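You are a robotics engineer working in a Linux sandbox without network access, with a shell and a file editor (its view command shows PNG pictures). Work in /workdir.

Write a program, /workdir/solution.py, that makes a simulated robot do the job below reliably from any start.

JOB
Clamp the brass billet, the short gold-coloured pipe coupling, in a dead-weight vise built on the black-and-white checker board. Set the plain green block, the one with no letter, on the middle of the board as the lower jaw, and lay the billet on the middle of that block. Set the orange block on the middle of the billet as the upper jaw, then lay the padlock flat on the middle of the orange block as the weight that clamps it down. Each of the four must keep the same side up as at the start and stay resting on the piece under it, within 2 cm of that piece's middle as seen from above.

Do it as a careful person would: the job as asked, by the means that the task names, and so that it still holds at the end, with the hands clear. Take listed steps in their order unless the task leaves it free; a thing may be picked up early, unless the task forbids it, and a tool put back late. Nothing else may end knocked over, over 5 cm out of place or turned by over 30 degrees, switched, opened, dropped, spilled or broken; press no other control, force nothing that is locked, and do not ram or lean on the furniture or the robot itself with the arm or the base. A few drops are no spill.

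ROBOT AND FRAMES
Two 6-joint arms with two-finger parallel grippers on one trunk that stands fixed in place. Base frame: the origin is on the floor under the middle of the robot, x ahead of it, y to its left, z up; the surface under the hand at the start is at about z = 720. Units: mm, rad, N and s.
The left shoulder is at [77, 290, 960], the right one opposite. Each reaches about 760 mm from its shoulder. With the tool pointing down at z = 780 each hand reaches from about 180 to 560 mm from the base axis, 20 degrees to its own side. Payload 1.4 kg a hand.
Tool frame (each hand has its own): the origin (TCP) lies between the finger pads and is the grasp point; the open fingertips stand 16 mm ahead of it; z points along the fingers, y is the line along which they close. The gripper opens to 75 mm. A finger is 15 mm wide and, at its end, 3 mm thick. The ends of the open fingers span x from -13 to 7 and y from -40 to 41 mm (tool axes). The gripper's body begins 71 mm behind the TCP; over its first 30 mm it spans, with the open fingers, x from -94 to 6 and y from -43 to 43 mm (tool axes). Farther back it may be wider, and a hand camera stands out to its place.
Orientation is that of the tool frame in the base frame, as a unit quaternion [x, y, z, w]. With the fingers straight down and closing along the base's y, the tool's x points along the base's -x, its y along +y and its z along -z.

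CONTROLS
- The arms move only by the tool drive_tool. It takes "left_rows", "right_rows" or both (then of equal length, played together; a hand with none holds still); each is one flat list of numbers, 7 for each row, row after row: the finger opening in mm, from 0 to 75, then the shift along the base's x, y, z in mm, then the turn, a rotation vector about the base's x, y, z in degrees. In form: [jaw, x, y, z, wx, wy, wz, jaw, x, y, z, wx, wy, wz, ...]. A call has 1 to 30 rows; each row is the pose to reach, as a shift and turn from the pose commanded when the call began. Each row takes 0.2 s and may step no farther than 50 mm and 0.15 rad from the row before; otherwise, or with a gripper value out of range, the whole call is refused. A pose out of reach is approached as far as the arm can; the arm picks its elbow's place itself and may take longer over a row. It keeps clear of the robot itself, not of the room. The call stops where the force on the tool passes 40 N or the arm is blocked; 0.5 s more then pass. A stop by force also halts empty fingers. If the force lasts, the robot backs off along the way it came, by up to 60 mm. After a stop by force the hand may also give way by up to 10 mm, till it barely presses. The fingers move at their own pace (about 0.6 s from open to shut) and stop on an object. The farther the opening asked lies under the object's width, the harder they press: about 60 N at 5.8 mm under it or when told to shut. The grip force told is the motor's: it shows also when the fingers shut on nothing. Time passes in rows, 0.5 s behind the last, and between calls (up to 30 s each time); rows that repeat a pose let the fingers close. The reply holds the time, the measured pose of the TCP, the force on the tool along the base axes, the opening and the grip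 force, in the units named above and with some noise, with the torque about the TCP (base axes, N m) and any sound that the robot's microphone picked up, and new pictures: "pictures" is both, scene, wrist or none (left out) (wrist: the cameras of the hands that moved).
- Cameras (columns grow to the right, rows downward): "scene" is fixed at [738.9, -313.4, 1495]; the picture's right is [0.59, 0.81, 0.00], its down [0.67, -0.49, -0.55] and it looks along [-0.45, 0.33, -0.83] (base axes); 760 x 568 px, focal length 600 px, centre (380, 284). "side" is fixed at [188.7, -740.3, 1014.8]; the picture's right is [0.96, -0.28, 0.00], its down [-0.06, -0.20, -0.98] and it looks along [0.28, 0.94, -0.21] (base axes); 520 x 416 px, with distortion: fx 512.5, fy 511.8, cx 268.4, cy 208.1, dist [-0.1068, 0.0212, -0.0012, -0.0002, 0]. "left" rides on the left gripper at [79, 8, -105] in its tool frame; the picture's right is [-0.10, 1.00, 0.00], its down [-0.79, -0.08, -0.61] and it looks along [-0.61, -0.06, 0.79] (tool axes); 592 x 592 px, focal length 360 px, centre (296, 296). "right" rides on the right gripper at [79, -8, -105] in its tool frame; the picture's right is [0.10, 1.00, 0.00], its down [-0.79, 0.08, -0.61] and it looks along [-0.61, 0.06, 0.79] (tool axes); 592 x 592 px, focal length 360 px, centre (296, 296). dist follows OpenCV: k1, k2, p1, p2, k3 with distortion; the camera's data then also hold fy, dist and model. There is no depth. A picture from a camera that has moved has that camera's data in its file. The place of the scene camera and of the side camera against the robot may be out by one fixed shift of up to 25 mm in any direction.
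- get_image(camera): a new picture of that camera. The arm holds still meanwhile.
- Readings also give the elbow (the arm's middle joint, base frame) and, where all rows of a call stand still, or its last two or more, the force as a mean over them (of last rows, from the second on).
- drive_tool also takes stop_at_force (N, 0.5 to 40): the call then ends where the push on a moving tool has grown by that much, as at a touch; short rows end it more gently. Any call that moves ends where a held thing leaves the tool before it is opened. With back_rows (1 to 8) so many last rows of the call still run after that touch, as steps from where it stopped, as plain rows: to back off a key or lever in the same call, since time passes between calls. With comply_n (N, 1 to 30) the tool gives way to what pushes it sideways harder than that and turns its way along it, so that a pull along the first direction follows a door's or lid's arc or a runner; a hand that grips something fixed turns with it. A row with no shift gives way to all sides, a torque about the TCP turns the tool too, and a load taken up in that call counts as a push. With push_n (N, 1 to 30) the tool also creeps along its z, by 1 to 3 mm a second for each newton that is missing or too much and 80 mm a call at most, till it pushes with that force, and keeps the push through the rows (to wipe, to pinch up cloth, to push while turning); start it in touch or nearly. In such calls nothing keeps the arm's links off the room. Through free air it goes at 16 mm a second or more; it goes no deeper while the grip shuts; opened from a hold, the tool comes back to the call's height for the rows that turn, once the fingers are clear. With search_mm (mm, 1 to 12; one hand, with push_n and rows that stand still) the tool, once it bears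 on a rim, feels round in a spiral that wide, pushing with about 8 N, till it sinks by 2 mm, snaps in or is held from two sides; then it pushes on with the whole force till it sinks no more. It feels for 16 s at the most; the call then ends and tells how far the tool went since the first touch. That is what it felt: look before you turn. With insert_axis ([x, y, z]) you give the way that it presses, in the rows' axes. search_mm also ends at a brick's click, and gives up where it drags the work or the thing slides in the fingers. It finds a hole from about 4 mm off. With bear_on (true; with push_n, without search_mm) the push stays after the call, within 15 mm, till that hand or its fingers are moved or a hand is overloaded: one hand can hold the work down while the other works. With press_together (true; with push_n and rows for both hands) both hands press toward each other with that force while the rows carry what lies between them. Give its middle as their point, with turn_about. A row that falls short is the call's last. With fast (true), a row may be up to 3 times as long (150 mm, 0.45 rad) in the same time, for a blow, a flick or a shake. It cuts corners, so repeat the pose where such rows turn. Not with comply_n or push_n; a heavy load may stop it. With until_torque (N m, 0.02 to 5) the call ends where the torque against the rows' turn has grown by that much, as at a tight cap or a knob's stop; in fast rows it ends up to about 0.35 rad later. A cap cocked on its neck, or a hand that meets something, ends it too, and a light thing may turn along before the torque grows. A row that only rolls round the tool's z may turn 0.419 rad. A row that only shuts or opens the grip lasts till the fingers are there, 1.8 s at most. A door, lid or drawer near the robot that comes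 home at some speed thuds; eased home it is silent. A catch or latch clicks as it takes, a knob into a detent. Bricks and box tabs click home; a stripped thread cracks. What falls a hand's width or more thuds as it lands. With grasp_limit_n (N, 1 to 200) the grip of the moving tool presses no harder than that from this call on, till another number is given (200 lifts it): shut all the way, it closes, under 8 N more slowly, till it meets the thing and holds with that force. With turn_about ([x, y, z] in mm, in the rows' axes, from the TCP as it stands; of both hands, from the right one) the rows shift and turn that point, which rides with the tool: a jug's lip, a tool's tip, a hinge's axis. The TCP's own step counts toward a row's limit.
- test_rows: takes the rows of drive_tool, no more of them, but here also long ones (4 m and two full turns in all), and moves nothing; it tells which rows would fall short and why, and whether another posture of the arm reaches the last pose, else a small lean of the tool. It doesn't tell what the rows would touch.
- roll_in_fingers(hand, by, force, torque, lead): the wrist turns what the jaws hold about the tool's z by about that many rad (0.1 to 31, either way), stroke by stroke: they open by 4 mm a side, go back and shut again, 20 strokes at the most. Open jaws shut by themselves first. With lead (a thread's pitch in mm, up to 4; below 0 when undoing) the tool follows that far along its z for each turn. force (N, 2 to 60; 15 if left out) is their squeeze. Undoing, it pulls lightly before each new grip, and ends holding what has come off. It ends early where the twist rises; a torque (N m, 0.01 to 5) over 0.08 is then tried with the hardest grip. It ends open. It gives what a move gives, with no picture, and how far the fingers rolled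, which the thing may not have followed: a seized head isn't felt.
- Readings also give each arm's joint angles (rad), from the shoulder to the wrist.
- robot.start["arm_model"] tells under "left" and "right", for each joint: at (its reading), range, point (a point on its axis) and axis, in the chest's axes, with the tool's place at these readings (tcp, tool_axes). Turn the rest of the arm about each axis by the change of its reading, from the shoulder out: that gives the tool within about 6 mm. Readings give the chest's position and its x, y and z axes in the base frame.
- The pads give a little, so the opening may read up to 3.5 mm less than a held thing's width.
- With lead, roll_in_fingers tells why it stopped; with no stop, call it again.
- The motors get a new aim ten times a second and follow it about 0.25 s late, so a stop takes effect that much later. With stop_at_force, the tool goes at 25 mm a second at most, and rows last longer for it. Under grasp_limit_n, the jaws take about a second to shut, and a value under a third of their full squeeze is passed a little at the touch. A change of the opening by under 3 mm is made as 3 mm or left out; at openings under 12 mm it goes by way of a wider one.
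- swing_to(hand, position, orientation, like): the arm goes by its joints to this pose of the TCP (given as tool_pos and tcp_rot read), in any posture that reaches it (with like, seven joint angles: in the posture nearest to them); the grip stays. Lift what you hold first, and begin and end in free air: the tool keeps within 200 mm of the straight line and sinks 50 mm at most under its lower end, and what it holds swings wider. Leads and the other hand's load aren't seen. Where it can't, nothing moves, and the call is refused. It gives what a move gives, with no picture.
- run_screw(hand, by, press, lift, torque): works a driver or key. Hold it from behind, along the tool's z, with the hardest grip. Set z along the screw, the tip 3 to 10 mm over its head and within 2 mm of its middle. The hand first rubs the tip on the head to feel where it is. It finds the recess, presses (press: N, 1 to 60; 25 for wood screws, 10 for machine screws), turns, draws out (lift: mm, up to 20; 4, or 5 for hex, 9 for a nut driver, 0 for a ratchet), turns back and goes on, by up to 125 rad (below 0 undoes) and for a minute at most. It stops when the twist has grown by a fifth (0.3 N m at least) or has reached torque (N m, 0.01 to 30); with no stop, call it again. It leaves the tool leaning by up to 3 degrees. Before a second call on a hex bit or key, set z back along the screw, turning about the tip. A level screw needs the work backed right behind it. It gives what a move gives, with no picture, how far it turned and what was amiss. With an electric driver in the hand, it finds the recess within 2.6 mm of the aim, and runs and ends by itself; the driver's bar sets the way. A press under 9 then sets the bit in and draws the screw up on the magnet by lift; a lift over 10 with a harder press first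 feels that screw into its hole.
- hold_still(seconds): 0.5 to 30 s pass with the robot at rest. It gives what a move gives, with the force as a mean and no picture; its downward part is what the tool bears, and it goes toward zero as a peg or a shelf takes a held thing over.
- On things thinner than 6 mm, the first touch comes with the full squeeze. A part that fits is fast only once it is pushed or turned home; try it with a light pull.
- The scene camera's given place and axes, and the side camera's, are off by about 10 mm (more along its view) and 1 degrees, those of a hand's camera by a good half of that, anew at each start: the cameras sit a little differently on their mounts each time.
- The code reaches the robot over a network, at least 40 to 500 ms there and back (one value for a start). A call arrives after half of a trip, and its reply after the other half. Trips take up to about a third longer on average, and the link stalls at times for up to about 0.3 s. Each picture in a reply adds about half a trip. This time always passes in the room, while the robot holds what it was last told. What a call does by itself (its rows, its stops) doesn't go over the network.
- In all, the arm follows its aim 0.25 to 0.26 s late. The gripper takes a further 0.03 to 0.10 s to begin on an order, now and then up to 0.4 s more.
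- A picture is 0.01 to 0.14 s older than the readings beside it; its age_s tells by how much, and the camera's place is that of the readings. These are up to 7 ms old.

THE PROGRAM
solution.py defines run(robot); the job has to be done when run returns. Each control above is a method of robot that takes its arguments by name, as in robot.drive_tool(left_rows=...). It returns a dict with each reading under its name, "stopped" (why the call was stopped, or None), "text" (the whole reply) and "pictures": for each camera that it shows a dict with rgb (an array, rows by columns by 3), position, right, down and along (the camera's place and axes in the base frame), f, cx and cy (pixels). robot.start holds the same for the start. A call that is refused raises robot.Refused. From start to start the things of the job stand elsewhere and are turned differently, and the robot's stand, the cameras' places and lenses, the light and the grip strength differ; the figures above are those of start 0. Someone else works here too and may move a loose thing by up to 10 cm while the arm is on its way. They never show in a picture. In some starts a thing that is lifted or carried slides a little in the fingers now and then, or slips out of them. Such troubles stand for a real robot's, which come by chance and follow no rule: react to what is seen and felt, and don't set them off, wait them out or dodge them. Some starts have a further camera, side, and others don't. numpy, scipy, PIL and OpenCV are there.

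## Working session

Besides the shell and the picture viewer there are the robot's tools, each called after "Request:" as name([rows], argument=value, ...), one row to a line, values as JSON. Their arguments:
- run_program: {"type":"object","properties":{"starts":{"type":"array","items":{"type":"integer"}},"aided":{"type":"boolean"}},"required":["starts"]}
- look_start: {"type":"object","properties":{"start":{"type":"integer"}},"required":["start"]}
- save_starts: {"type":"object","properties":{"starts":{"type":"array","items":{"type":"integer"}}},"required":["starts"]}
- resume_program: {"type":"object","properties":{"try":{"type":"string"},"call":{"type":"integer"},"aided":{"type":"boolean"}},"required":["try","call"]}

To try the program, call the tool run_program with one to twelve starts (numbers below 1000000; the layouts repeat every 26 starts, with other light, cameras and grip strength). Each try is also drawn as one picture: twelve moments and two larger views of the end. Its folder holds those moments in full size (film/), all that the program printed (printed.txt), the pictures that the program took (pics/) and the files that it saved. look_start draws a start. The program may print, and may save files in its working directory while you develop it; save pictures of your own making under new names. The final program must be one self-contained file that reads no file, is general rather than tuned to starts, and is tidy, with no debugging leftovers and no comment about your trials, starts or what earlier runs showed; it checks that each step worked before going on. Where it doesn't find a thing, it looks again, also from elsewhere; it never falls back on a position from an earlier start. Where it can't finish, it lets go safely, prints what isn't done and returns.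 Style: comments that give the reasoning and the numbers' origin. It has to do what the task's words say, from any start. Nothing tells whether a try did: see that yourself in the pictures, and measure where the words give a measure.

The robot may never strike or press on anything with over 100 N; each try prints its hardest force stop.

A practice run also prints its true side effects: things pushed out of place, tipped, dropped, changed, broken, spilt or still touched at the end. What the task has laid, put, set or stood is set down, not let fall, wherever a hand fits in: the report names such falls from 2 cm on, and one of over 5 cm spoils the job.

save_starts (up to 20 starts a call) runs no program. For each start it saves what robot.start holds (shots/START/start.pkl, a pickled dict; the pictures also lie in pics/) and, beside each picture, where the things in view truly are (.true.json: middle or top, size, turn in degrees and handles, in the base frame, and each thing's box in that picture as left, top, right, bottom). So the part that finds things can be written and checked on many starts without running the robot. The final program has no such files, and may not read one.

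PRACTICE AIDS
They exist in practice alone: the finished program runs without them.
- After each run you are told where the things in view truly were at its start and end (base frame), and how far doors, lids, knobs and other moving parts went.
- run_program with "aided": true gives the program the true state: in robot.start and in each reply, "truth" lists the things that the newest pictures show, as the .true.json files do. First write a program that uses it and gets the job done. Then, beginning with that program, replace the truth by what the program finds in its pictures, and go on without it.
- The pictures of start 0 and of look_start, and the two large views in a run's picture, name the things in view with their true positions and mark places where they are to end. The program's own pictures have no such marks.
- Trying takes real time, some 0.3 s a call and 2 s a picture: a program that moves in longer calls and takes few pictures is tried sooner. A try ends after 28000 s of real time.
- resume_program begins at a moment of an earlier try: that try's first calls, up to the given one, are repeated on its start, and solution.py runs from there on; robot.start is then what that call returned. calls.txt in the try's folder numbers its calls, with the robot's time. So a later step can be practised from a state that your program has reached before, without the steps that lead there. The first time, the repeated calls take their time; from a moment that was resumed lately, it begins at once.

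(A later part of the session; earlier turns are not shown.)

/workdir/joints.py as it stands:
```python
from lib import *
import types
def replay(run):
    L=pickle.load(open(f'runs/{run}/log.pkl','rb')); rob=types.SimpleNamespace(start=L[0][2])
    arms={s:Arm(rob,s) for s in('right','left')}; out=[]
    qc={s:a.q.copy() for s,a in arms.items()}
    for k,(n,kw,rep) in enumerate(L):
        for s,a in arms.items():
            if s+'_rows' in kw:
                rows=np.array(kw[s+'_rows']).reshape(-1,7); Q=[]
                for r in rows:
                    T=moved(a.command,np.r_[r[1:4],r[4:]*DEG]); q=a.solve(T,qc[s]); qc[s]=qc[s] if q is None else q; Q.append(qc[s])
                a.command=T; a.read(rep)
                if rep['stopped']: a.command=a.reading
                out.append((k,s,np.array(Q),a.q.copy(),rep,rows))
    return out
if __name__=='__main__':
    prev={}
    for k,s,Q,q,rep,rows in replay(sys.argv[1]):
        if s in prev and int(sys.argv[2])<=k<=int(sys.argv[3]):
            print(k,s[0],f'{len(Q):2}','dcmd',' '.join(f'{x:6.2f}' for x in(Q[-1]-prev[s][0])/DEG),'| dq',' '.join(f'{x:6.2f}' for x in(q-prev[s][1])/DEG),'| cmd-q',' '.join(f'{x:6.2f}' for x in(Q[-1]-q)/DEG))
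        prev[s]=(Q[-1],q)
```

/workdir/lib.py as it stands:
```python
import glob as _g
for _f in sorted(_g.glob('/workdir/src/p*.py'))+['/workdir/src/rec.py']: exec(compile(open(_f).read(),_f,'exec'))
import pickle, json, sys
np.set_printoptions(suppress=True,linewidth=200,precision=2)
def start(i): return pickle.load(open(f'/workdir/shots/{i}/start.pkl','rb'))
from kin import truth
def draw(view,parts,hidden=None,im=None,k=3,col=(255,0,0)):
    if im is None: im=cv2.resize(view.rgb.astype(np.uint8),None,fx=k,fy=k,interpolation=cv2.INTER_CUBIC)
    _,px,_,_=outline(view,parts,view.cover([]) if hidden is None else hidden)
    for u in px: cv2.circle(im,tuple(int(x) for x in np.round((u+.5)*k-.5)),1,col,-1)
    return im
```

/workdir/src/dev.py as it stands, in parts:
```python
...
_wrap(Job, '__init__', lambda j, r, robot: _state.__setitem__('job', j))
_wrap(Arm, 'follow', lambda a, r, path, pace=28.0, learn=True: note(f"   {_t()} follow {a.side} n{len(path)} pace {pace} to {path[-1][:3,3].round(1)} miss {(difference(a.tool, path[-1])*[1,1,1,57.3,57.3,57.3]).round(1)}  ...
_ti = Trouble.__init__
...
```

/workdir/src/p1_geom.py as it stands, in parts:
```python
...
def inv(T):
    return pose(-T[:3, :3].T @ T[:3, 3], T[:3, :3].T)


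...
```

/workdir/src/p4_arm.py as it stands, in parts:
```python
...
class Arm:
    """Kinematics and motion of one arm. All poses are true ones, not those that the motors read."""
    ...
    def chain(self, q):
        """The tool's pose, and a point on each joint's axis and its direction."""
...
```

View /workdir/start0/pics/000_scene.png

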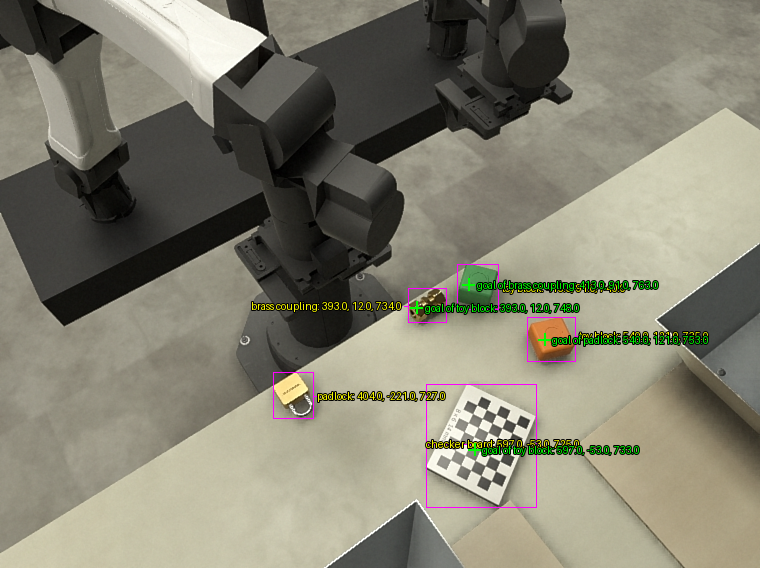

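```bash
cd /workdir && head -c 2500 truth_all.txt; echo; ls runs; cat runs/008_start0/out.txt | cut -c1-230
```

```text
0
    brass coupling [393.0, 12.0, 734.0] [52.0, 31.0, 27.0] -90.0 0 [720.0, 747.0] sclerisi 
    checker board [597.0, -53.0, 725.0] [130.0, 100.0, 10.0] -63.0 0 [720.0, 730.0] sclerisi 
    padlock [404.0, -221.0, 727.0] [40.0, 62.0, 15.0] -90.0 0 [720.0, 735.0] sclerisi 
    toy block [413.0, 91.0, 740.0] [50.0, 50.0, 40.0] 37.0 0 [720.0, 760.0] sclerisi 
    toy block [540.0, 121.0, 735.0] [50.0, 50.0, 30.0] 69.0 0 [720.0, 750.0] sclerisi 
1
    brass coupling [387.0, 21.0, 734.0] [52.0, 31.0, 27.0] -90.0 0 [720.0, 747.0] sclerisi 
    checker board [559.0, -42.0, 725.0] [130.0, 100.0, 10.0] 168.0 0 [720.0, 730.0] sclerisi 
    padlock [413.0, -82.0, 727.0] [40.0, 62.0, 15.0] -90.0 0 [720.0, 735.0] sclerisi 
    toy block [446.0, 127.0, 740.0] [50.0, 50.0, 40.0] -117.0 0 [720.0, 760.0] sclerisi 
    toy block [608.0, 121.0, 735.0] [50.0, 50.0, 30.0] 117.0 0 [720.0, 750.0] sclerisi 
2
    brass coupling [355.0, -51.0, 734.0] [52.0, 31.0, 27.0] -90.0 0 [720.0, 747.0] sclerisi 
    checker board [525.0, -75.0, 725.0] [130.0, 100.0, 10.0] -144.0 0 [720.0, 730.0] sclerisi 
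    padlock [361.0, -251.0, 727.0] [40.0, 62.0, 15.0] -90.0 0 [720.0, 735.0] sclerisi 
    toy block [391.0, 126.0, 740.0] [50.0, 50.0, 40.0] -149.0 0 [720.0, 760.0] sclerisi 
    toy block [528.0, 147.0, 735.0] [50.0, 50.0, 30.0] 137.0 0 [720.0, 750.0] sclerisi 
    yo-yo [727.0, 325.0, 748.0] [55.0, 55.0, 36.0] -89.0 0 [730.0, 766.0] sclerisi 
3
    brass coupling [499.0, -8.0, 734.0] [52.0, 31.0, 27.0] -90.0 0 [720.0, 747.0] sclerisi 
    checker board [575.0, -128.0, 725.0] [130.0, 100.0, 10.0] 76.0 0 [720.0, 730.0] sclerisi 
    padlock [456.0, -210.0, 727.0] [40.0, 62.0, 15.0] -90.0 0 [720.0, 735.0] sclerisi 
    toy block [398.0, 74.0, 740.0] [50.0, 50.0, 40.0] 56.0 0 [720.0, 760.0] sclerisi 
    toy block [548.0, 83.0, 735.0] [50.0, 50.0, 30.0] -110.0 0 [720.0, 750.0] sclerisi 
4
    brass coupling [383.0, -72.0, 734.0] [52.0, 31.0, 27.0] -90.0 0 [720.0, 747.0] sclerisi 
    checker board [560.0, -9.0, 725.0] [130.0, 100.0, 10.0] 142.0 0 [720.0, 730.0] sclerisi 
    padlock [407.0, -182.0, 727.0] [40.0, 62.0, 15.0] -90.0 0 [720.0, 735.0] sclerisi 
    toy block [395.0, 107.0, 740.0] [50.0, 50.0, 40.0] 65.0 0 [720.0, 760.0] sclerisi 
    toy block [521.0, 164.0, 735.0] [50.0, 50.0, 30.0] 4.0 0 [720.0, 750.0] sclerisi 
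5
    brass coupling [335.0, -21.0, 734.0] [52.0, 31.0, 27.0] -90.0 0 [720.0, 747.0] sclerisi 
    checker board [500.0, -116.0, 725.0] [130.0, 100.0, 10.0] 13.0 0 [7
003_start1
003_start4
003_start6
004_start21
004_start4
005_start12
005_start18
005_start7
005_start9
006_start7
007_start12
007_start18
007_start9
008_start0
008_start2
   [1 4s] follow right n3 pace 28 to [ 240.  -375.1  960. ] miss [-3.2  1.2 -0.5 -0.1  0.4  0.1] lead [-1. -1.  1.  1. -1. -1.] F [2.6, -0.8, 1.5]
   [2 8s] follow left n3 pace 28 to [240.  374.9 960. ] miss [-0.8 -0.4 -0.6  0.1  0.  -0.2] lead [-1. -1.  1. -1. -1. -1.] F [2.0, 0.1, 1.8]
   [4 13s] follow right n3 pace 28 to [ 506.7 -203.7  944.8] miss [ 0.7  0.6 -0.6 -0.   0.   0.2] lead [ 1.  1. -1.  1. -1. -1.] F [-5.2, -0.3, -0.5]
   [6 17s] follow right n3 pace 28 to [ 553.  -124.7  912. ] miss [-0.7 -0.2  1.4  0.4 -0.3 -0.1] lead [ 1.  1. -1.  1.  1.  1.] F [-7.1, -2.7, -1.2]
   [8 22s] follow right n3 pace 28 to [519.7 -80.8 912. ] miss [ 0.2 -1.1 -6.4 -0.3  0.2  0.1] lead [ 1. -1.  1. -1.  1.  1.] F [0.5, 0.0, -0.5]
   [10 26s] follow right n3 pace 28 to [ 436.5 -118.9  944.8] miss [ 1.4  1.   1.  -0.2  0.3 -0.1] lead [ 1. -1.  1. -1.  1.  1.] F [3.6, 1.3, -0.4]
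   [12 31s] follow right n3 pace 28 to [517.6 -25.8 912. ] miss [-0.3 -0.2  0.1  0.  -0.1  0.1] lead [ 1.  1. -1.  1.  1.  1.] F [-5.1, -4.5, -1.4]
   [14 35s] follow right n3 pace 28 to [427.6  -9.3 944.8] miss [ 1.1  1.7 -0.4  0.3 -0.   0.1] lead [ 1. -1.  1. -1.  1.  1.] F [5.5, 5.7, 1.1]
   [16 41s] follow right n3 pace 28 to [ 240.  -375.1  960. ] miss [ 1.3 -1.2  0.3  0.3  0.2 -0.6] lead [-1.  1. -1.  1. -1. -1.] F [-1.5, 2.0, -2.3]
   [17 46s] follow left n3 pace 28 to [529.7 115.3 943.8] miss [-2.2 -0.7  0.9  0.2  0.3  0. ] lead [ 1.  1. -1.  1. -1. -1.] F [-5.2, 1.3, -1.1]
   [19 50s] follow left n3 pace 28 to [484.7  85.8 943.8] miss [-0.1  0.6 -4.6 -0.   0.4  0.1] lead [ 1. -1.  1. -1.  1.  1.] F [2.2, -0.7, 0.1]
   [21 54s] follow left n3 pace 28 to [509.9  54.9 972.2] miss [ 1.1  0.6  0.8 -0.1 -0.5  0.1] lead [ 1.  1. -1.  1.  1.  1.] F [-7.0, 4.1, -4.1]
   [23 58s] follow left n3 pace 28 to [448.6  41.6 943.8] miss [ 0.3 -1.2  0.4  0.   0.3  0.2] lead [ 1. -1.  1. -1.  1.  1.] F [3.5, -2.2, 1.6]
   [25 62s] follow left n3 pace 28 to [428.  -11.5 943.8] miss [ 1.  -0.8 -0.4 -0.1  0.2 -0.3] lead [ 1.  1. -1.  1.  1.  1.] F [-1.5, 4.2, 0.0]
   [27 67s] follow left n3 pace 28 to [424.5 -65.2 943.8] miss [ 0.4  1.8  0.1  0.1 -0.1 -0.1] lead [ 1.  1. -1.  1.  1.  1.] F [-2.0, 2.2, 0.3]
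[28 67s] calibrated [601.3 -42.  730.  117.6   0.    0. ] [array([ 0.5,  0.2, -0.5, -0.9, -1.7, -0.9,  0.6, -0. ,  0.2, -0.1, -0.7]), array([-0.5,  0.3,  0.4,  0.4,  0.8, -2.9, -0.1,  0.4,  0.3,  0.1, -0.4])]
   [29 72s] follow left n3 pace 28 to [ 440.  165. 1040.] miss [ 0.2 -0.6  4.6 -0.2 -0.5 -0. ] lead [-1. -1. -1.  1. -1. -1.] F [1.5, -1.5, -1.0]
[30 73s] look left tool [ 440.2  164.4 1044.7] open 75.0 seen ['orange'] lost ['green', 'billet', 'padlock'] stack 0
   [31 76s] follow left n3 pace 28 to [ 370.  150. 1010.] miss [ 1.  -0.4 -2.   0.3  0.5 -0. ] lead [ 1.  1. -1.  1. -1.  1.] F [-2.3, 2.0, -2.0]
[32 77s] look left tool [ 371.   149.6 1008. ] open 75.0 seen ['green', 'billet', 'orange'] lost ['padlock'] stack 0
   [33 81s] follow left n3 pace 28 to [240.  374.9 960. ] miss [ 1.1  0.3  0.1  0.3 -0.3 -0.1] lead [-1. -1.  1. -1. -1. -1.] F [3.8, -0.3, 1.2]
   [34 86s] follow right n3 pace 28 to [ 440. -165. 1040.] miss [-1.4  0.4  0.1 -0.2  0.3 -0.1] lead [ 1.  1. -1.  1.  1.  1.] F [-3.9, -2.9, -2.9]
[35 86s] look right tool [ 438.6 -164.6 1040.1] open 75.0 seen ['orange'] lost ['padlock'] stack 0
   [36 90s] follow right n3 pace 28 to [ 370. -150. 1010.] miss [ 0.8  1.3  2.3  0.  -0.1  0. ] lead [ 1.  1. -1.  1. -1.  1.] F [-2.9, -2.3, -2.2]
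[37 90s] look right tool [ 370.8 -148.7 1012.3] open 75.0 seen ['green', 'billet', 'orange', 'padlock'] lost [] stack 0
[37 90s] TAKE green block right heading 38 tilt 30 open 75.0 [410.9 100.6 737.8  37.8  -0.    0. ]
   [38 96s] follow right n3 pace 28 to [379.3  76.1 807. ] miss [ 1.2 -2.   1.3 -0.2  0.   0.1] lead [ 1.  1. -1. -1.  1. -1.] F [-2.7, -4.5, 1.1]
[40 98s] look right tool [380.5  74.3 808.3] open 75.0 seen ['green', 'billet', 'orange'] lost [] stack 0
   [41 100s] follow right n1 pace 8 to [390.9  80.8 789.7] miss [ 0.9 -0.1  1.1  0.3  0.   0.1] lead [-1.  1. -1. -1. -1. -1.] F [-2.1, -3.0, 1.4]
   [42 101s] follow right n1 pace 6 to [390.9  80.8 789.7] miss [-0.1  0.7  1.4 -0.1 -0.4  0. ] lead [ 1.   1.  -1.   0.8  1.   1. ] F [1.1, 0.3, 0.7]
   [43 102s] follow right n1 pace 6 to [390.9  80.8 789.7] miss [-1.3  1.4  0.9 -0.1 -0.1  0.1] lead [-1.   1.  -0.8  0.6 -1.   1. ] F [-2.3, -2.2, 1.0]
   [44 103s] follow right n1 pace 6 to [390.9  80.8 789.7] miss [-0.6 -0.4 -1.1  0.2  0.2 -0.2] lead [-1.  1.  1. -1. -1. -1.] F [0.8, 0.8, 1.5]
   [45 104s] follow right n1 pace 6 to [390.9  80.8 789.7] miss [ 0.3 -1.5 -1.1 -0.1 -0.1 -0. ] lead [-0.2  1.  -1.   1.   1.  -1. ] F [-2.7, -3.3, -0.3]
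[46 105s] look right tool [391.4  79.4 788.7] open 75.0 seen ['green', 'billet', 'orange'] lost [] stack 0
   [47 108s] follow right n1 pace 8 to [412.9  98.1 742.2] miss [-0.2 -0.1  0.7 -0.3 -0.1  0.1] lead [-1.  1. -1. -1. -1. -1.] F [-3.4, -3.4, 1.9]
[48 109s] look right tool [412.8  97.9 743. ] open 75.0 seen ['green', 'billet'] lost [] stack 0
   [50 112s] follow right n1 pace 8 to [414.5  99.4 758.6] miss [ 1.2  0.5 -0.2  0.1 -0.1  0.1] lead [-1. -1. -1.  1. -1. -1.] F [0.9, 1.5, -1.7]
[51 113s] look right tool [415.7  99.9 758.4] open 49.0 seen ['billet'] lost [] stack 0
      held green in hand [ 3.1 -0.5  4.7] pose [ 4.157e+02  9.930e+01  7.528e+02  3.810e+01  4.000e-01 -2.000e-01] fit (0.7, 1.0)
[51 113s] PUT green block None
   [52 118s] follow right n3 pace 18 to [601.3 -41.5 775.6] miss [-3.  -0.7 -0.7 -0.   0.5 -0.1] lead [-1.  1. -1.  1. -1. -1.] F [-6.5, -2.7, 0.5]
[53 119s] look right tool [598.4 -42.2 774.9] open 49.0 seen [] lost [] stack 0
      held green in hand [ 3.5 -0.7  3.9] pose [ 5.978e+02 -4.330e+01  7.698e+02  2.930e+01  8.000e-01  3.000e-01] fit (0.7, 0.98)
      offset [-3.5 -1.2 19.8] true [-2. -1. 46.] yaw 29.0 
   [54 121s] follow right n1 pace 6 to [601.8 -41.  760.2] miss [-1.3 -1.  -1.9 -0.1  0.6 -0.1] lead [-1.  1.  1. -1. -1. -1.] F [-1.8, -0.2, 1.5]
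   [55 122s] follow right n1 pace 6 to [601.8 -41.  760.2] miss [-0.1 -1.7 -3.4 -0.   0.1  0. ] lead [ 0.7 -1.   1.  -1.   1.  -1. ] F [2.6, 0.5, -1.8]
   [56 124s] follow right n1 pace 6 to [601.8 -41.  760.2] miss [-0.  -1.2 -0.2 -0.1 -0.1 -0.3] lead [ 1. -1. -1.  1.  1.  1.] F [2.6, -0.3, -2.5]
   [57 125s] follow right n1 pace 6 to [601.8 -41.  760.2] miss [ 1.1  0.6  3.1 -0.  -0.2  0.1] lead [ 1.  1. -1.  1. -1. -1.] F [-1.9, -1.0, 1.2]
   [58 126s] follow right n1 pace 6 to [601.8 -41.  760.2] miss [-0.6  0.6 -1.7  0.2 -0.   0.1] lead [ 0.4  1.   1.  -1.  -1.   0.9] F [-4.1, -0.2, 1.6]
[59 127s] look right tool [601.1 -39.9 758.5] open 49.0 seen [] lost [] stack 0
      held green in hand [ 3.8 -0.5  3.5] pose [ 6.001e+02 -4.100e+01  7.536e+02  3.070e+01  2.000e-01  2.000e-01] fit (0.7, 0.99)
      offset [-1.3  1.   3.6] true [ 1.  1. 29.] yaw 30.0 
   [60 129s] follow right n1 pace 3 to [601.1 -39.9 753.9] miss [ 0.3  0.4  2.3  0.  -0.1 -0. ] lead [ 0.5  1.   1.  -1.  -1.   0.9] F [-1.0, -0.7, 1.8]
[61 130s] look right tool [601.2 -39.5 756.1] open 49.0 seen [] lost [] stack 0
      held green in hand [ 3.6 -0.3  3.6] pose [ 6.004e+02 -4.040e+01  7.511e+02  3.130e+01  1.000e-01  2.000e-01] fit (0.7, 0.96)
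      offset [-1.   1.6  1.1] true [ 1.  2. 27.] yaw 30.0 
[61 130s] RELEASE
   [63 135s] follow right n1 pace 10 to [568.2 -59.2 819.8] miss [ 0.1  0.4  0.3 -0.1  0.3 -0. ] lead [-1. -1.  1.  1. -1. -1.] F [1.0, 0.7, -1.8]
[64 136s] look right tool [568.4 -58.8 820.1] open 75.0 seen ['green', 'orange'] lost [] stack 0
      offset [-1.   1.8 -0.8] true [ 0.  1. 25.] yaw 30.0 
[64 136s] TAKE billet right heading 0 tilt 30 open 75.0 [ 394.3   19.7  733.  -180.    -0.     0.3]
   [65 141s] follow right n3 pace 28 to [351.9  19.6 806.4] miss [ 1.5  0.   2.5  0.4 -0.3  0.3] lead [ 1. -1.  1.  1.  1.  1.] F [1.4, 0.4, -1.5]
[67 143s] look right tool [353.3  19.7 809. ] open 75.0 seen ['green', 'billet', 'orange'] lost [] stack 1
   [68 145s] follow right n1 pace 8 to [372.8  18.7 773.9] miss [-0.9  0.4 -0.8  0.2 -0.1 -0.2] lead [-1.  1. -1. -1. -1. -1.] F [-2.9, -2.6, 0.6]
   [69 146s] follow right n1 pace 6 to [372.8  18.7 773.9] miss [-0.2  0.5  0.1 -0.1 -0.1  0. ] lead [-1.  1. -1.  1. -1. -1.] F [-2.5, -2.3, 1.2]
[70 147s] look right tool [372.8  19.1 773.9] open 75.0 seen ['green', 'billet'] lost [] stack 1
   [71 150s] follow right n1 pace 8 to [390.7  19.3 740.6] miss [ 0.9  0.2  1.1  0.  -0.   0.1] lead [-1.  1. -1. -1. -1. -1.] F [-2.6, -2.9, 2.1]
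   [72 151s] follow right n1 pace 6 to [390.7  19.3 740.6] miss [ 0.3  0.6  0.   0.3 -0.1 -0.5] lead [ 0.7  1.   1.  -1.   0.4  1. ] F [-0.6, -3.2, 1.4]
[73 151s] look right tool [391.   20.  740.6] open 75.0 seen ['billet'] lost [] stack 1
   [75 155s] follow right n1 pace 8 to [391.1  20.1 755.6] miss [-0.4  0.2 -0.4  0.1 -0.1 -0.1] lead [ 0.2 -1.  -1.   1.   0.2  0.5] F [-0.1, 0.1, -2.2]
[76 156s] look right tool [390.7  20.3 755.1] open 51.2 seen ['orange'] lost [] stack 1
      held billet in hand [-0.1 -0.4  9.8] pose [ 3.957e+02  2.000e+01  7.467e+02 -1.790e+02 -1.700e+00  1.000e-01] fit (0.69, 0.86)
[76 156s] PUT billet None
   [77 161s] follow right n3 pace 18 to [597.4 -43.9 809.2] miss [-3.  -1.8 -3.1 -0.4  0.5 -0.2] lead [ 0.1  1.  -1.   1.  -0.5 -0. ] F [-7.0, -2.5, 0.8]
[78 162s] look right tool [594.4 -45.7 806.1] open 51.2 seen ['green', 'orange'] lost [] stack 1
      held billet in hand [ 0.2 -0.4  9.4] pose [ 5.983e+02 -4.390e+01  7.977e+02 -1.502e+02  7.000e-01  3.000e-01] fit (0.69, 0.74)
      offset [-1.  -3.1 14.5] true [-2. -3. 48.] yaw -61.0 
   [79 163s] follow right n1 pace 6 to [595.4 -42.7 796.5] miss [-1.   0.6  5.7 -0.2  0.2 -0. ] lead [ 1.  -1.   1.  -1.  -0.1  0.1] F [1.7, 1.1, -1.0]
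   [80 165s] follow right n1 pace 6 to [595.4 -42.7 796.5] miss [-0.4 -0.   0.4 -0.   0.1  0.1] lead [-1.  -0.6  1.  -1.  -1.  -1. ] F [3.3, 1.9, 1.2]
[81 165s] look right tool [595.  -42.8 796.9] open 51.2 seen ['green'] lost [] stack 1
      held billet in hand [ 0.2 -0.4  9.5] pose [ 5.989e+02 -4.100e+01  7.885e+02 -1.498e+02  4.000e-01  2.000e-01] fit (0.69, 0.72)
      offset [-0.1 -0.2  4.8] true [-1.  0. 39.] yaw -61.0 
   [82 167s] follow right n1 pace 3 to [595.  -42.8 791.1] miss [ 1.3 -0.8 -0.3  0.1 -0.1 -0.2] lead [-0.9  1.   1.  -1.  -1.  -0.9] F [-3.5, -1.1, 2.8]
   [83 168s] follow right n1 pace 3 to [595.  -42.8 789.6] miss [ 2.4 -0.1  1.5  0.3 -0.6  0. ] lead [ 1. -1.  1. -1. -1. -1.] F [-4.1, -2.3, 0.0]
   [84 169s] follow right n1 pace 3 to [595.  -42.8 788.1] miss [ 3.  -0.2  2.9  0.1 -0.5  0.1] lead [ 1.   1.  -1.   1.   0.7  1. ] F [-6.2, -3.1, 1.5]
[85 170s] look right tool [598.  -42.9 791.1] open 51.2 seen ['green'] lost [] stack 1
      held billet in hand [-0.  -0.4  9.9] pose [ 6.024e+02 -4.090e+01  7.824e+02 -1.500e+02  3.000e-01  4.000e-01] fit (0.69, 0.7)
      offset [ 2.5  0.6 -0.7] true [ 1. -1. 34.] yaw -61.0 
[85 170s] RELEASE
   [87 175s] follow right n1 pace 10 to [565.7 -61.2 850.9] miss [ 0.1 -0.7 -3.2 -0.1  0.5 -0.1] lead [-1. -1.  1.  1. -1. -1.] F [3.8, 2.5, -0.8]
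[88 176s] look right tool [565.8 -61.9 847.7] open 75.0 seen ['green', 'billet', 'orange'] lost [] stack 1
      offset [ 3.8  1.  -3. ] true [ 1. -1. 34.] yaw -61.0 
[88 176s] TAKE orange block left heading -20 tilt 45 open 75.0 [539.8 133.5 733.4 -20.    0.1   0.2]
   [89 182s] follow right n3 pace 28 to [ 240.  -375.1  960. ] miss [ 1.6 -0.9  3.3 -0.4 -1.2  0.3] lead [-1. -1. -1.  1. -1. -1.] F [0.7, 0.3, -1.4]
   [90 186s] follow left n3 pace 28 to [484.  153.7 792.8] miss [ 0.3  0.5  0.1  0.4 -0.1 -0.1] lead [ 1.  1. -1. -1.  1. -1.] F [-2.6, 1.8, 1.7]
[92 188s] look left tool [484.3 154.1 792.9] open 75.0 seen ['green', 'billet', 'orange'] lost [] stack 2
   [93 190s] follow left n1 pace 8 to [483.4 150.  793.5] miss [ 0.5 -0.5  0.6 -0.1  0.   0.1] lead [ 1.   0.3 -1.  -0.1  1.   1. ] F [-1.1, 0.7, -1.0]
   [94 192s] follow left n1 pace 8 to [498.7 144.4 777.1] miss [-0.3 -0.   0.1 -0.1  0.1  0.1] lead [ 1.  1. -1. -1.  1. -1.] F [-2.4, 0.9, 2.0]
[95 192s] look left tool [498.4 144.4 777.4] open 75.0 seen ['green', 'billet', 'orange'] lost [] stack 2
   [96 195s] follow left n1 pace 8 to [533.9 131.6 739.5] miss [ 0.1  0.2  0.5 -0.2 -0.2 -0.1] lead [ 1.   1.  -1.  -0.9  1.   1. ] F [-3.6, 1.6, 0.7]
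[97 196s] look left tool [534.  131.9 740.1] open 75.0 seen ['green', 'billet', 'orange'] lost [] stack 2
   [99 199s] follow left n1 pace 8 to [535.1 131.7 755. ] miss [-4.3  1.1 -4.2  0.4  0.8 -0.1] lead [ 0.9 -1.   1.   1.   0.9  0.9] F [3.6, -0.8, -3.2]
[100 200s] look left tool [530.8 132.8 750.8] open 49.0 seen ['green', 'billet'] lost [] stack 2
      held orange in hand [0.4 0.5 8.4] pose [ 5.362e+02  1.314e+02  7.445e+02 -1.980e+01  1.100e+00 -3.000e-01] fit (0.69, 0.91)
[100 200s] PUT orange block None
   [101 205s] follow left n3 pace 18 to [598.  -39.1 834.5] miss [ 3.   0.6  3.2 -0.4 -0.6  0.2] lead [-1.   1.  -1.   1.  -0.5 -0.5] F [-8.7, 4.7, 0.4]
[102 206s] look left tool [601.  -38.6 837.8] open 49.0 seen [] lost [] stack 2
      held orange in hand [0.8 0.4 7.9] pose [ 6.057e+02 -4.070e+01  8.318e+02 -2.980e+01 -6.000e-01 -1.000e-01] fit (0.69, 1.0)
      offset [ 2.5  0.8 23.5] true [ 5.  3. 47.] yaw 59.0 
[102 206s] TROUBLE the stack is not where it was | None
Traceback (most recent call last):
  File "solution.py", line 1218, in run
    try: _run(rec)
         ~~~~^^^^^
  File "solution.py", line 1144, in run
    job.build()
    ~~~~~~~~~^^
  File "solution.py", line 1137, in build
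    self.move(piece)
    ~~~~~~~~~^^^^^^^
  File "solution.py", line 1112, in move
    self.put()
    ~~~~~~~~^^
  File "solution.py", line 1178, in g
    r = f(self, *a, **k)
  File "solution.py", line 1072, in put
    raise Trouble("the stack is not where it was")
<run_path>.Trouble: the stack is not where it was

cpu 23.109082487000002
```

```bash
cd /workdir && python3 joints.py 008_start0 35 110
```

```text
35 r  1 dcmd   0.00   0.00   0.00   0.00   0.00   0.00 | dq   0.00   0.00   0.00   0.00   0.00   0.00 | cmd-q   0.17   0.52  -0.83   0.35   0.40   0.24
36 r 11 dcmd   1.81   8.56  -7.01  21.91  -9.62   4.24 | dq   1.87   8.90  -7.97  22.32  -8.85   4.25 | cmd-q   0.11   0.18   0.13  -0.06  -0.38   0.23
37 r  1 dcmd   0.00   0.00   0.00   0.00   0.00   0.00 | dq   0.00   0.00   0.00   0.00   0.00   0.00 | cmd-q   0.11   0.18   0.13  -0.06  -0.38   0.23
38 r 17 dcmd  27.14  18.47  21.35 -65.34   5.11 -12.97 | dq  26.85  18.13  21.79 -64.92   4.25 -12.56 | cmd-q   0.39   0.53  -0.31  -0.48   0.49  -0.18
39 r  3 dcmd   0.00   0.00   0.00   0.00   0.00   0.00 | dq   0.01   0.02  -0.03   0.01   0.00   0.01 | cmd-q   0.39   0.51  -0.28  -0.49   0.48  -0.18
40 r  1 dcmd   0.00   0.00   0.00   0.00   0.00   0.00 | dq   0.01   0.00   0.00  -0.03  -0.03  -0.13 | cmd-q   0.38   0.51  -0.29  -0.46   0.51  -0.05
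41 r  6 dcmd  -1.43   4.13  -2.77  -1.62  -1.32  -0.63 | dq  -1.10   4.06  -2.69  -1.79  -0.76  -0.56 | cmd-q   0.05   0.58  -0.37  -0.30  -0.04  -0.12
42 r  3 dcmd   0.84   0.07  -0.02   0.48   0.91   0.83 | dq   0.76  -0.02  -0.04   0.10   0.70   0.32 | cmd-q   0.13   0.68  -0.35   0.09   0.17   0.39
43 r  3 dcmd  -0.74   0.09   0.07  -0.04  -0.78   0.01 | dq  -0.29   0.11  -0.15   0.22  -0.16   0.14 | cmd-q  -0.32   0.65  -0.12  -0.16  -0.45   0.27
44 r  3 dcmd  -0.19   0.02   0.75  -0.39  -0.14  -0.78 | dq  -0.32   0.02   0.48  -0.52  -0.37  -0.08 | cmd-q  -0.19   0.65   0.15  -0.04  -0.22  -0.43
45 r  3 dcmd   0.31   0.01  -0.87   0.58   0.67  -0.16 | dq   0.07  -0.03   0.06  -0.03   0.19  -0.35 | cmd-q   0.05   0.69  -0.77   0.57   0.25  -0.24
46 r  1 dcmd   0.00   0.00   0.00   0.00   0.00   0.00 | dq  -0.00   0.03  -0.05   0.02  -0.00  -0.00 | cmd-q   0.05   0.66  -0.72   0.55   0.25  -0.24
47 r 10 dcmd  -0.89  11.06  -9.07  -2.63  -0.82  -0.35 | dq  -0.54  11.00  -9.27  -1.68  -0.04  -0.42 | cmd-q  -0.29   0.72  -0.52  -0.40  -0.53  -0.17
48 r  1 dcmd   0.00   0.00   0.00   0.00   0.00   0.00 | dq  -0.01   0.00  -0.03   0.03  -0.00  -0.01 | cmd-q  -0.28   0.72  -0.49  -0.43  -0.53  -0.16
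49 r  6 dcmd   0.00   0.00   0.00   0.00   0.00   0.00 | dq  -0.13   0.09  -0.19  -0.32  -0.29   0.14 | cmd-q  -0.15   0.63  -0.30  -0.11  -0.24  -0.30
50 r  5 dcmd  -0.12  -3.25  -0.57   2.66  -0.22   0.06 | dq  -0.10  -1.70  -0.44   1.95  -0.10  -0.13 | cmd-q  -0.17  -0.92  -0.42   0.61  -0.36  -0.11
51 r  1 dcmd   0.00   0.00   0.00   0.00   0.00   0.00 | dq   0.00   0.00   0.00   0.00   0.00   0.00 | cmd-q  -0.17  -0.92  -0.42   0.61  -0.36  -0.11
52 r 18 dcmd -24.07  17.20 -34.97  18.80  -7.58 -14.06 | dq -24.05  15.34 -34.21  18.93  -7.67 -13.86 | cmd-q  -0.19   0.95  -1.18   0.47  -0.26  -0.32
53 r  1 dcmd   0.00   0.00   0.00   0.00   0.00   0.00 | dq   0.00   0.00   0.00   0.00   0.00   0.00 | cmd-q  -0.19   0.95  -1.18   0.47  -0.26  -0.32
54 r  5 dcmd  -0.06   1.43   1.85  -3.73  -0.38  -0.58 | dq  -0.15   1.80   0.37  -2.47  -0.49  -0.54 | cmd-q  -0.10   0.58   0.30  -0.79  -0.15  -0.36
55 r  3 dcmd   0.67  -1.83   0.31  -0.47   0.71  -0.07 | dq   0.25  -0.22   0.95  -1.19   0.08  -0.28 | cmd-q   0.32  -1.03  -0.34  -0.07   0.48  -0.15
56 r  3 dcmd   0.12  -0.08  -1.19   1.21   0.06   0.85 | dq   0.16  -0.30  -0.12   0.33   0.30   0.46 | cmd-q   0.28  -0.82  -1.41   0.80   0.23   0.24
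57 r  3 dcmd   0.04   1.73  -0.32   0.18  -0.72  -0.77 | dq   0.08   0.17  -1.07   0.74  -0.18  -0.39 | cmd-q   0.24   0.74  -0.66   0.25  -0.32  -0.14
58 r  3 dcmd  -0.26   0.01   1.24  -1.11  -0.04   0.65 | dq  -0.12  -0.03   1.17  -1.06  -0.20   0.31 | cmd-q   0.10   0.79  -0.59   0.19  -0.15   0.20
59 r  1 dcmd   0.00   0.00   0.00   0.00   0.00   0.00 | dq   0.06   0.01  -0.05   0.04  -0.00  -0.06 | cmd-q   0.04   0.78  -0.54   0.15  -0.15   0.26
60 r  4 dcmd   0.12   0.43   0.29  -0.75  -0.05   0.01 | dq   0.05   0.22   0.14  -0.46   0.04   0.03 | cmd-q   0.12   1.00  -0.39  -0.14  -0.24   0.24
61 r  1 dcmd   0.00   0.00   0.00   0.00   0.00   0.00 | dq   0.00  -0.02   0.07  -0.05   0.00   0.00 | cmd-q   0.11   1.02  -0.46  -0.09  -0.25   0.23
62 r  5 dcmd   0.00   0.00   0.00   0.00   0.00   0.00 | dq  -0.02   0.08  -0.03  -0.18  -0.10   0.01 | cmd-q   0.14   0.94  -0.43   0.10  -0.15   0.23
63 r 11 dcmd  -1.02 -19.19  19.04  -1.12  -0.30  -0.98 | dq  -0.73 -17.03  18.22  -0.80  -0.28  -0.52 | cmd-q  -0.15  -1.22   0.39  -0.22  -0.17  -0.24
64 r  1 dcmd   0.00   0.00   0.00   0.00   0.00   0.00 | dq   0.00  -0.11   0.25  -0.28   0.01  -0.03 | cmd-q  -0.15  -1.11   0.14   0.05  -0.18  -0.21
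65 r 15 dcmd  28.21 -20.22  37.68  -6.05  26.72  53.72 | dq  27.63 -20.59  37.73  -6.25  25.98  52.77 | cmd-q   0.43  -0.75   0.09   0.26   0.56   0.74
66 r  3 dcmd   0.00   0.00   0.00   0.00   0.00   0.00 | dq   0.01  -0.02   0.01   0.02   0.00   0.01 | cmd-q   0.42  -0.72   0.08   0.24   0.55   0.73
67 r  1 dcmd   0.00   0.00   0.00   0.00   0.00   0.00 | dq   0.01   0.01  -0.03   0.01   0.00   0.01 | cmd-q   0.41  -0.74   0.10   0.23   0.55   0.72
68 r  9 dcmd  -3.08   7.90  -2.14  -6.16  -1.61  -3.77 | dq  -2.44   6.46  -1.34  -5.82  -0.84  -2.56 | cmd-q  -0.23   0.70  -0.70  -0.12  -0.22  -0.48
69 r  3 dcmd  -0.09   0.01  -0.24   0.65  -0.06  -0.26 | dq  -0.01   0.06  -0.38   0.41   0.09  -0.36 | cmd-q  -0.31   0.64  -0.56   0.12  -0.38  -0.38
70 r  1 dcmd   0.00   0.00   0.00   0.00   0.00   0.00 | dq  -0.01   0.01  -0.02   0.00  -0.00  -0.01 | cmd-q  -0.30   0.63  -0.54   0.11  -0.38  -0.37
71 r  8 dcmd  -1.79   6.56  -2.78  -4.72  -0.67  -1.62 | dq  -1.91   6.46  -2.89  -4.29  -0.81  -1.80 | cmd-q  -0.17   0.74  -0.43  -0.32  -0.23  -0.19
72 r  2 dcmd   0.85   0.04   0.78  -0.08   0.55   1.14 | dq   0.43   0.08   0.20  -0.27   0.15   0.87 | cmd-q   0.25   0.70   0.15  -0.13   0.17   0.07
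73 r  1 dcmd   0.00   0.00   0.00   0.00   0.00   0.00 | dq   0.01   0.01  -0.03   0.02   0.00   0.01 | cmd-q   0.24   0.69   0.17  -0.15   0.17   0.06
74 r  6 dcmd   0.00   0.00   0.00   0.00   0.00   0.00 | dq  -0.02  -0.04   0.10  -0.18  -0.07  -0.03 | cmd-q   0.26   0.73   0.07   0.03   0.24   0.10
75 r  5 dcmd  -0.23  -3.75  -0.87   2.51  -0.05  -0.09 | dq  -0.02  -2.10  -0.13   2.17   0.09   0.06 | cmd-q   0.06  -0.92  -0.66   0.37   0.09  -0.05
76 r  1 dcmd   0.00   0.00   0.00   0.00   0.00   0.00 | dq   0.00   0.00   0.00   0.00   0.00   0.00 | cmd-q   0.06  -0.92  -0.66   0.37   0.09  -0.05
77 r 19 dcmd -23.21  27.11 -62.30  29.96 -24.19 -47.49 | dq -23.24  24.97 -60.71  29.50 -23.83 -47.35 | cmd-q   0.09   1.22  -2.25   0.83  -0.27  -0.19
78 r  1 dcmd   0.00   0.00   0.00   0.00   0.00   0.00 | dq   0.00   0.00   0.00   0.00   0.00   0.00 | cmd-q   0.09   1.22  -2.25   0.83  -0.27  -0.19
79 r  5 dcmd   0.67  -2.11   4.38  -3.89   0.37   0.16 | dq   0.52  -0.13   1.27  -1.65   0.12   0.10 | cmd-q   0.24  -0.77   0.85  -1.42  -0.02  -0.13
80 r  4 dcmd  -1.05   0.34   0.79  -0.80  -0.34  -0.41 | dq  -0.48  -0.05   1.37  -1.55  -0.13  -0.22 | cmd-q  -0.32  -0.38   0.28  -0.67  -0.24  -0.32
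81 r  1 dcmd   0.00   0.00   0.00   0.00   0.00   0.00 | dq  -0.01  -0.01   0.02   0.00  -0.03  -0.12 | cmd-q  -0.31  -0.37   0.26  -0.67  -0.21  -0.20
82 r  4 dcmd   0.04   1.80   0.74  -0.98  -0.01  -0.08 | dq  -0.10   0.50   0.44  -1.06   0.03   0.12 | cmd-q  -0.17   0.93   0.57  -0.59  -0.24  -0.41
83 r  3 dcmd   0.90  -1.84   0.19  -0.27  -0.02  -0.03 | dq   0.37  -0.34   0.76  -0.92  -0.11  -0.23 | cmd-q   0.36  -0.57  -0.01   0.07  -0.15  -0.21
84 r  3 dcmd   0.00   2.01  -1.20   0.80   0.62   0.74 | dq   0.00   0.48  -0.97   0.61   0.11   0.09 | cmd-q   0.36   0.96  -0.23   0.25   0.35   0.45
85 r  1 dcmd   0.00   0.00   0.00   0.00   0.00   0.00 | dq   0.01   0.02  -0.04   0.02   0.00   0.01 | cmd-q   0.35   0.94  -0.20   0.23   0.35   0.44
86 r  5 dcmd   0.00   0.00   0.00   0.00   0.00   0.00 | dq   0.01   0.18   0.92  -0.98   0.07   0.36 | cmd-q   0.34   0.76  -1.12   1.21   0.28   0.08
87 r 11 dcmd  -1.43 -18.07  18.27  -1.07  -0.70  -0.92 | dq  -0.87 -15.91  16.35   0.07  -0.31  -0.51 | cmd-q  -0.21  -1.40   0.80   0.07  -0.11  -0.32
88 r  1 dcmd   0.00   0.00   0.00   0.00   0.00   0.00 | dq   0.00   0.00   0.00   0.00   0.00   0.00 | cmd-q  -0.21  -1.40   0.80   0.07  -0.11  -0.32
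89 r 23 dcmd -45.62 -70.05  63.16  25.21  -0.44 -17.18 | dq -45.72 -70.93  64.42  24.92  -0.57 -17.60 | cmd-q  -0.12  -0.52  -0.45   0.36   0.02   0.10
90 l 20 dcmd  40.84  47.85   1.33 -84.40   3.41  19.96 | dq  40.06  46.39   2.45 -84.16   2.62  19.65 | cmd-q   0.22   0.62  -0.41  -0.52   0.21  -0.15
91 l  3 dcmd   0.00   0.00   0.00   0.00   0.00   0.00 | dq   0.00   0.00   0.00   0.00   0.00   0.00 | cmd-q   0.22   0.62  -0.41  -0.52   0.21  -0.15
92 l  1 dcmd   0.00   0.00   0.00   0.00   0.00   0.00 | dq   0.01   0.00  -0.01   0.00   0.01   0.01 | cmd-q   0.20   0.62  -0.40  -0.53   0.20  -0.16
93 l  3 dcmd   0.52  -0.57  -0.13   0.49   0.10   1.50 | dq   0.50  -0.06  -0.26   0.21   0.03   1.00 | cmd-q   0.21   0.10  -0.27  -0.25   0.27   0.34
94 l  6 dcmd   0.03   5.81  -3.94  -1.59   0.02  -1.02 | dq   0.02   5.23  -3.90  -1.19   0.01  -0.23 | cmd-q   0.22   0.68  -0.31  -0.65   0.28  -0.45
95 l  1 dcmd   0.00   0.00   0.00   0.00   0.00   0.00 | dq  -0.00  -0.02  -0.00   0.02  -0.00   0.00 | cmd-q   0.22   0.70  -0.31  -0.67   0.28  -0.45
96 l 10 dcmd   0.12  11.73 -10.72  -1.01   0.25   1.11 | dq   0.03  11.67 -10.41  -1.66   0.06   0.23 | cmd-q   0.31   0.76  -0.63  -0.02   0.47   0.43
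97 l  1 dcmd   0.00   0.00   0.00   0.00   0.00   0.00 | dq  -0.00  -0.02   0.00   0.02  -0.00   0.00 | cmd-q   0.31   0.78  -0.63  -0.04   0.47   0.43
98 l  6 dcmd   0.00   0.00   0.00   0.00   0.00   0.00 | dq   0.02   0.17  -0.58   0.67   0.17   0.21 | cmd-q   0.30   0.61  -0.05  -0.71   0.31   0.22
99 l  5 dcmd  -0.11  -3.98   0.90   3.38   0.03   0.13 | dq   0.04  -2.39   0.52   2.78   0.06  -0.06 | cmd-q   0.15  -0.99   0.33  -0.11   0.28   0.42
100 l  1 dcmd   0.00   0.00   0.00   0.00   0.00   0.00 | dq   0.00   0.00   0.00   0.00   0.00   0.00 | cmd-q   0.15  -0.99   0.33  -0.11   0.28   0.42
101 l 20 dcmd  12.07  17.91 -55.83  37.12   1.50   1.22 | dq  12.54  16.23 -54.75  36.62   2.08   1.84 | cmd-q  -0.32   0.70  -0.75   0.39  -0.31  -0.20
102 l  1 dcmd   0.00   0.00   0.00   0.00   0.00   0.00 | dq  -0.00  -0.01  -0.01   0.02  -0.00  -0.00 | cmd-q  -0.32   0.70  -0.74   0.37  -0.31  -0.20
```

```bash
cd /workdir && ls runs/*/log.pkl && cat > k1.py <<'E'
from joints import *
import glob
def data(run):
    L=pickle.load(open(f'runs/{run}/log.pkl','rb')); rob=types.SimpleNamespace(start=L[0][2]); arms={s:Arm(rob,s) for s in('right','left')}
    out=[]
    for k,s,Q,q,rep,rows in replay(run):
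        a=arms[s]; T,pts,ax=a.chain(q)
        J=np.vstack([np.cross(ax,T[:3,3]-pts).T/1000,ax.T])
        W=np.r_[rep[s+'_wrist_force'],rep[s+'_torque']]
        out.append(dict(k=k,s=s,e=Q[-1]-q,J=J,W=W,tau=J.T@W,q=q,Q=Q,rep=rep,rows=rows))
    return out
if __name__=='__main__':
  for run in ['008_start0','008_start2']:
    D=data(run)
    for s in('right','left'):
        d=[x for x in D if x['s']==s]
        E=np.array([x['e'] for x in d]); TAU=np.array([x['tau'] for x in d])
        A=np.c_[E,np.ones(len(E))]
        K,res,_,_=np.linalg.lstsq(A,-TAU,rcond=None)
        print(run,s,len(d)); print(K.T); print('res',(A@K+TAU).std(0),'std',TAU.std(0))
E
python3 k1.py
```

```text
runs/003_start1/log.pkl
runs/003_start4/log.pkl
runs/003_start6/log.pkl
runs/004_start21/log.pkl
runs/004_start4/log.pkl
runs/005_start12/log.pkl
runs/005_start18/log.pkl
runs/005_start7/log.pkl
runs/005_start9/log.pkl
runs/006_start7/log.pkl
runs/007_start12/log.pkl
runs/007_start18/log.pkl
runs/007_start9/log.pkl
runs/008_start0/log.pkl
runs/008_start2/log.pkl
008_start0 right 70
[[ 21.58   2.99  -2.6   -1.03  12.76   1.14   0.03]
 [-24.51  21.72  48.47  16.08   7.72   5.74   0.02]
 [-67.08 -20.04  52.21  28.94  20.92  30.03  -0.1 ]
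 [-58.98 -31.55  31.46  15.26  22.    18.11  -0.06]
 [ -6.12  -2.63   0.15   2.44   0.31  -2.63  -0.02]
 [ -5.42   1.52  -1.37  -2.99   3.24   6.78   0.01]]
res [0.3  0.44 0.68 0.47 0.1  0.09] std [0.34 0.58 0.99 0.84 0.11 0.1 ]
008_start0 left 31
[[ 10.74   3.38   4.43   0.83  16.71  15.66  -0.02]
 [-19.98   2.6    3.83 -43.13  32.57  -2.35  -0.24]
 [  2.76 -53.55  23.02  -4.14  48.27 -16.01  -0.2 ]
 [  2.22 -55.15 -11.9  -31.45  29.49  -5.22  -0.28]
 [ -9.94  -1.22  -0.77  -0.06   2.83  -8.69   0.01]
 [ -5.15   1.39   1.8   -2.58   3.09  13.13  -0.  ]]
res [0.22 0.41 0.44 0.32 0.07 0.06] std [0.33 0.6  1.07 0.86 0.11 0.1 ]
008_start2 right 52
[[ 35.58   6.27   7.79  -3.79   9.46  10.98  -0.05]
 [ -5.48  22.85  77.14  26.62 -28.88  23.58  -0.08]
 [ 29.37 -17.83 121.12  58.62 -46.43  31.1   -0.17]
 [ 27.25 -28.86  76.13  43.17 -36.22  14.42  -0.15]
 [-15.03  -0.84  -0.16   1.42   2.66  -5.28   0.02]
 [ -0.26   1.84   5.41  -0.41   0.24  13.09   0.01]]
res [0.27 0.6  0.86 0.56 0.1  0.07] std [0.34 0.72 1.26 0.95 0.12 0.1 ]
008_start2 left 18
[[ 20.07  14.06  21.92   6.71  -0.41  28.17   0.03]
 [ 20.95 -24.75  46.93  13.28 -48.67  56.92   0.15]
 [ -0.44 -37.78 126.1   27.1  -67.1  120.27   0.83]
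 [-11.45 -47.52 103.92  63.8  -77.3   93.75   0.58]
 [-21.87  -1.01  -1.09   0.53   9.65  -9.97   0.06]
 [ -9.69   8.12  15.32   9.39  -2.38  20.84   0.05]]
res [0.29 0.25 0.24 0.21 0.1  0.13] std [0.35 0.7  1.51 1.22 0.14 0.16]
```

```bash
cd /workdir && cat > k2.py <<'E'
from k1 import *
for run in ['008_start0','008_start2','007_start12','005_start7']:
  D=data(run)
  for s in('right','left'):
    d=[x for x in D if x['s']==s]
    if len(d)<8: continue
    for sel,name in ((slice(0,3),'F'),(slice(3,6),'T')):
        A=[];b=[]
        for x in d:
            J=x['J']; e=x['e']; Ji=np.linalg.inv(J.T); dx=J@e
            cols=[Ji[:,j]*e[j] for j in range(6)]+[np.r_[dx[:3],0,0,0],np.r_[0,0,0,dx[3:]]]+[Ji[:,j] for j in range(6)]
            A.append(np.array(cols).T[sel]); b.append(-x['W'][sel])
        A=np.concatenate(A); b=np.concatenate(b); c=np.linalg.lstsq(A,b,rcond=None)[0]
        print(run,s,name,len(d),c,'res',(A@c-b).reshape(-1,3).std(0),b.reshape(-1,3).std(0))
E
python3 k2.py; python3 - <<'E'
import pickle
L=pickle.load(open('/workdir/runs/008_start0/log.pkl','rb'))
print(L[84][2]['text']); print(L[85][2]['text'])
E
```

```text
008_start0 right F 70 [  5.85  32.69   1.76  -4.85  37.25   5.   123.77  -0.     0.71   0.33   0.25   0.29  -0.27  -0.64] res [1.9  1.39 0.93] [3.14 2.1  1.48]
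008_start0 right T 70 [-2.62 -0.91 -0.1   1.14  4.59  4.79  0.   -0.28  0.01  0.02  0.   -0.   -0.01 -0.  ] res [0.03 0.03 0.02] [0.04 0.04 0.04]
008_start0 left F 31 [ 40.62  62.38 -14.67   3.61  24.1    2.28 -91.12  -0.     0.42  -0.33  -0.5   -0.25  -0.57  -0.19] res [1.63 1.06 1.19] [3.57 1.98 1.79]
008_start0 left T 31 [-5.22  0.53 -2.27  3.36  4.85  4.35  0.   -1.38 -0.05 -0.09 -0.11 -0.05  0.02 -0.01] res [0.02 0.03 0.03] [0.03 0.05 0.04]
008_start2 right F 52 [ 24.96  29.55  25.6  -28.74  22.    12.36 111.22  -0.    -1.79   0.26   0.12   0.18   0.39   1.68] res [1.83 1.8  1.16] [3.14 2.62 1.6 ]
008_start2 right T 52 [-0.66 -0.54 -0.72  2.47  3.33  4.91 -0.   -0.37  0.   -0.03 -0.06 -0.05 -0.01  0.  ] res [0.04 0.03 0.03] [0.04 0.04 0.04]
008_start2 left F 18 [ 25.8   27.88  37.24 -11.38  18.46  15.51  58.54  -0.    -0.35  -0.24   0.25  -0.03   0.04   0.27] res [1.31 0.71 0.84] [3.99 3.18 1.37]
008_start2 left T 18 [-5.96  2.28 -1.07  4.78  6.47  6.09  0.   -2.48 -0.04 -0.01  0.08  0.07  0.01  0.  ] res [0.02 0.02 0.02] [0.04 0.04 0.05]
007_start12 right F 57 [ 31.56  46.03  -3.2    7.46 -12.95  16.02  65.5   -0.    -0.24   0.05   0.09   0.07   0.16   0.27] res [1.86 1.32 0.83] [3.62 2.18 1.14]
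007_start12 right T 57 [ 4.91 -1.8   0.19  1.38  1.38  3.78 -0.    1.66  0.07 -0.03 -0.01 -0.   -0.03  0.01] res [0.03 0.03 0.03] [0.04 0.04 0.04]
007_start12 left F 34 [ 59.93  61.18   1.99  20.03  25.37 -10.2  -88.29  -0.    -2.53   0.09   0.06   0.2    0.9    2.39] res [1.58 1.06 1.02] [3.04 2.65 1.2 ]
007_start12 left T 34 [-3.48  1.02 -0.64  1.92  3.88  5.22 -0.   -1.32 -0.02  0.01 -0.   -0.01  0.01  0.01] res [0.02 0.03 0.03] [0.03 0.03 0.05]
t: 169.4
left_tool_pos: [245.4, 371.3, 961.2]
left_tcp_rot: [-0.021, 0.995, -0.005, 0.098]
left_wrist_force: [0.9, -0.6, 0.1]
left_torque: [0.03, 0.04, 0.06]
left_opening: 75.0
left_finger_force: 0.1
left_joint angles: [-0.363, -0.293, 0.0, 2.133, 1.119, 1.496, -0.314]
left_elbow: [7.2, 280.0, 1213.0]
right_tool_pos: [596.5, -50.8, 789.5]
right_tcp_rot: [-0.232, 0.942, 0.055, 0.235]
right_wrist_force: [-6.2, -3.1, 1.5]
right_torque: [0.0, 0.02, 0.06]
right_opening: 51.2
right_finger_force: 58.2
right_joint angles: [0.433, 1.215, 0.0, 0.712, 0.726, 1.552, -0.045]
right_elbow: [302.8, -187.9, 1052.0]
right joints allow a turn about the tool's z of: [2.094, -1.92]
chest position: [0.1, -0.1, 960.0]
chest axes: [[1.0, 0.0, 0.0], [0.0, 1.0, 0.0], [0.0, 0.0, 1.0]]
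t: 170.2
left_tool_pos: [245.4, 371.3, 961.2]
left_tcp_rot: [-0.021, 0.995, -0.005, 0.098]
left_wrist_force: [0.4, 0.0, 0.3]
left_mean force: [1.0, 0.22, 0.22]
left_torque: [0.02, -0.01, 0.05]
left_opening: 75.0
left_finger_force: 0.0
left_joint angles: [-0.363, -0.293, 0.0, 2.133, 1.119, 1.496, -0.314]
left_elbow: [7.2, 280.0, 1213.0]
right_tool_pos: [596.5, -50.7, 789.5]
right_tcp_rot: [-0.232, 0.942, 0.055, 0.235]
right_wrist_force: [-5.2, -3.9, 1.4]
right_mean force: [-6.52, -3.57, 0.85]
right_torque: [0.04, 0.04, 0.02]
right_opening: 51.2
right_finger_force: 58.4
right_joint angles: [0.433, 1.215, 0.0, 0.712, 0.726, 1.552, -0.045]
right_elbow: [302.8, -187.9, 1052.0]
right joints allow a turn about the tool's z of: [2.094, -1.92]
chest position: [0.1, -0.1, 960.0]
chest axes: [[1.0, 0.0, 0.0], [0.0, 1.0, 0.0], [0.0, 0.0, 1.0]]
```

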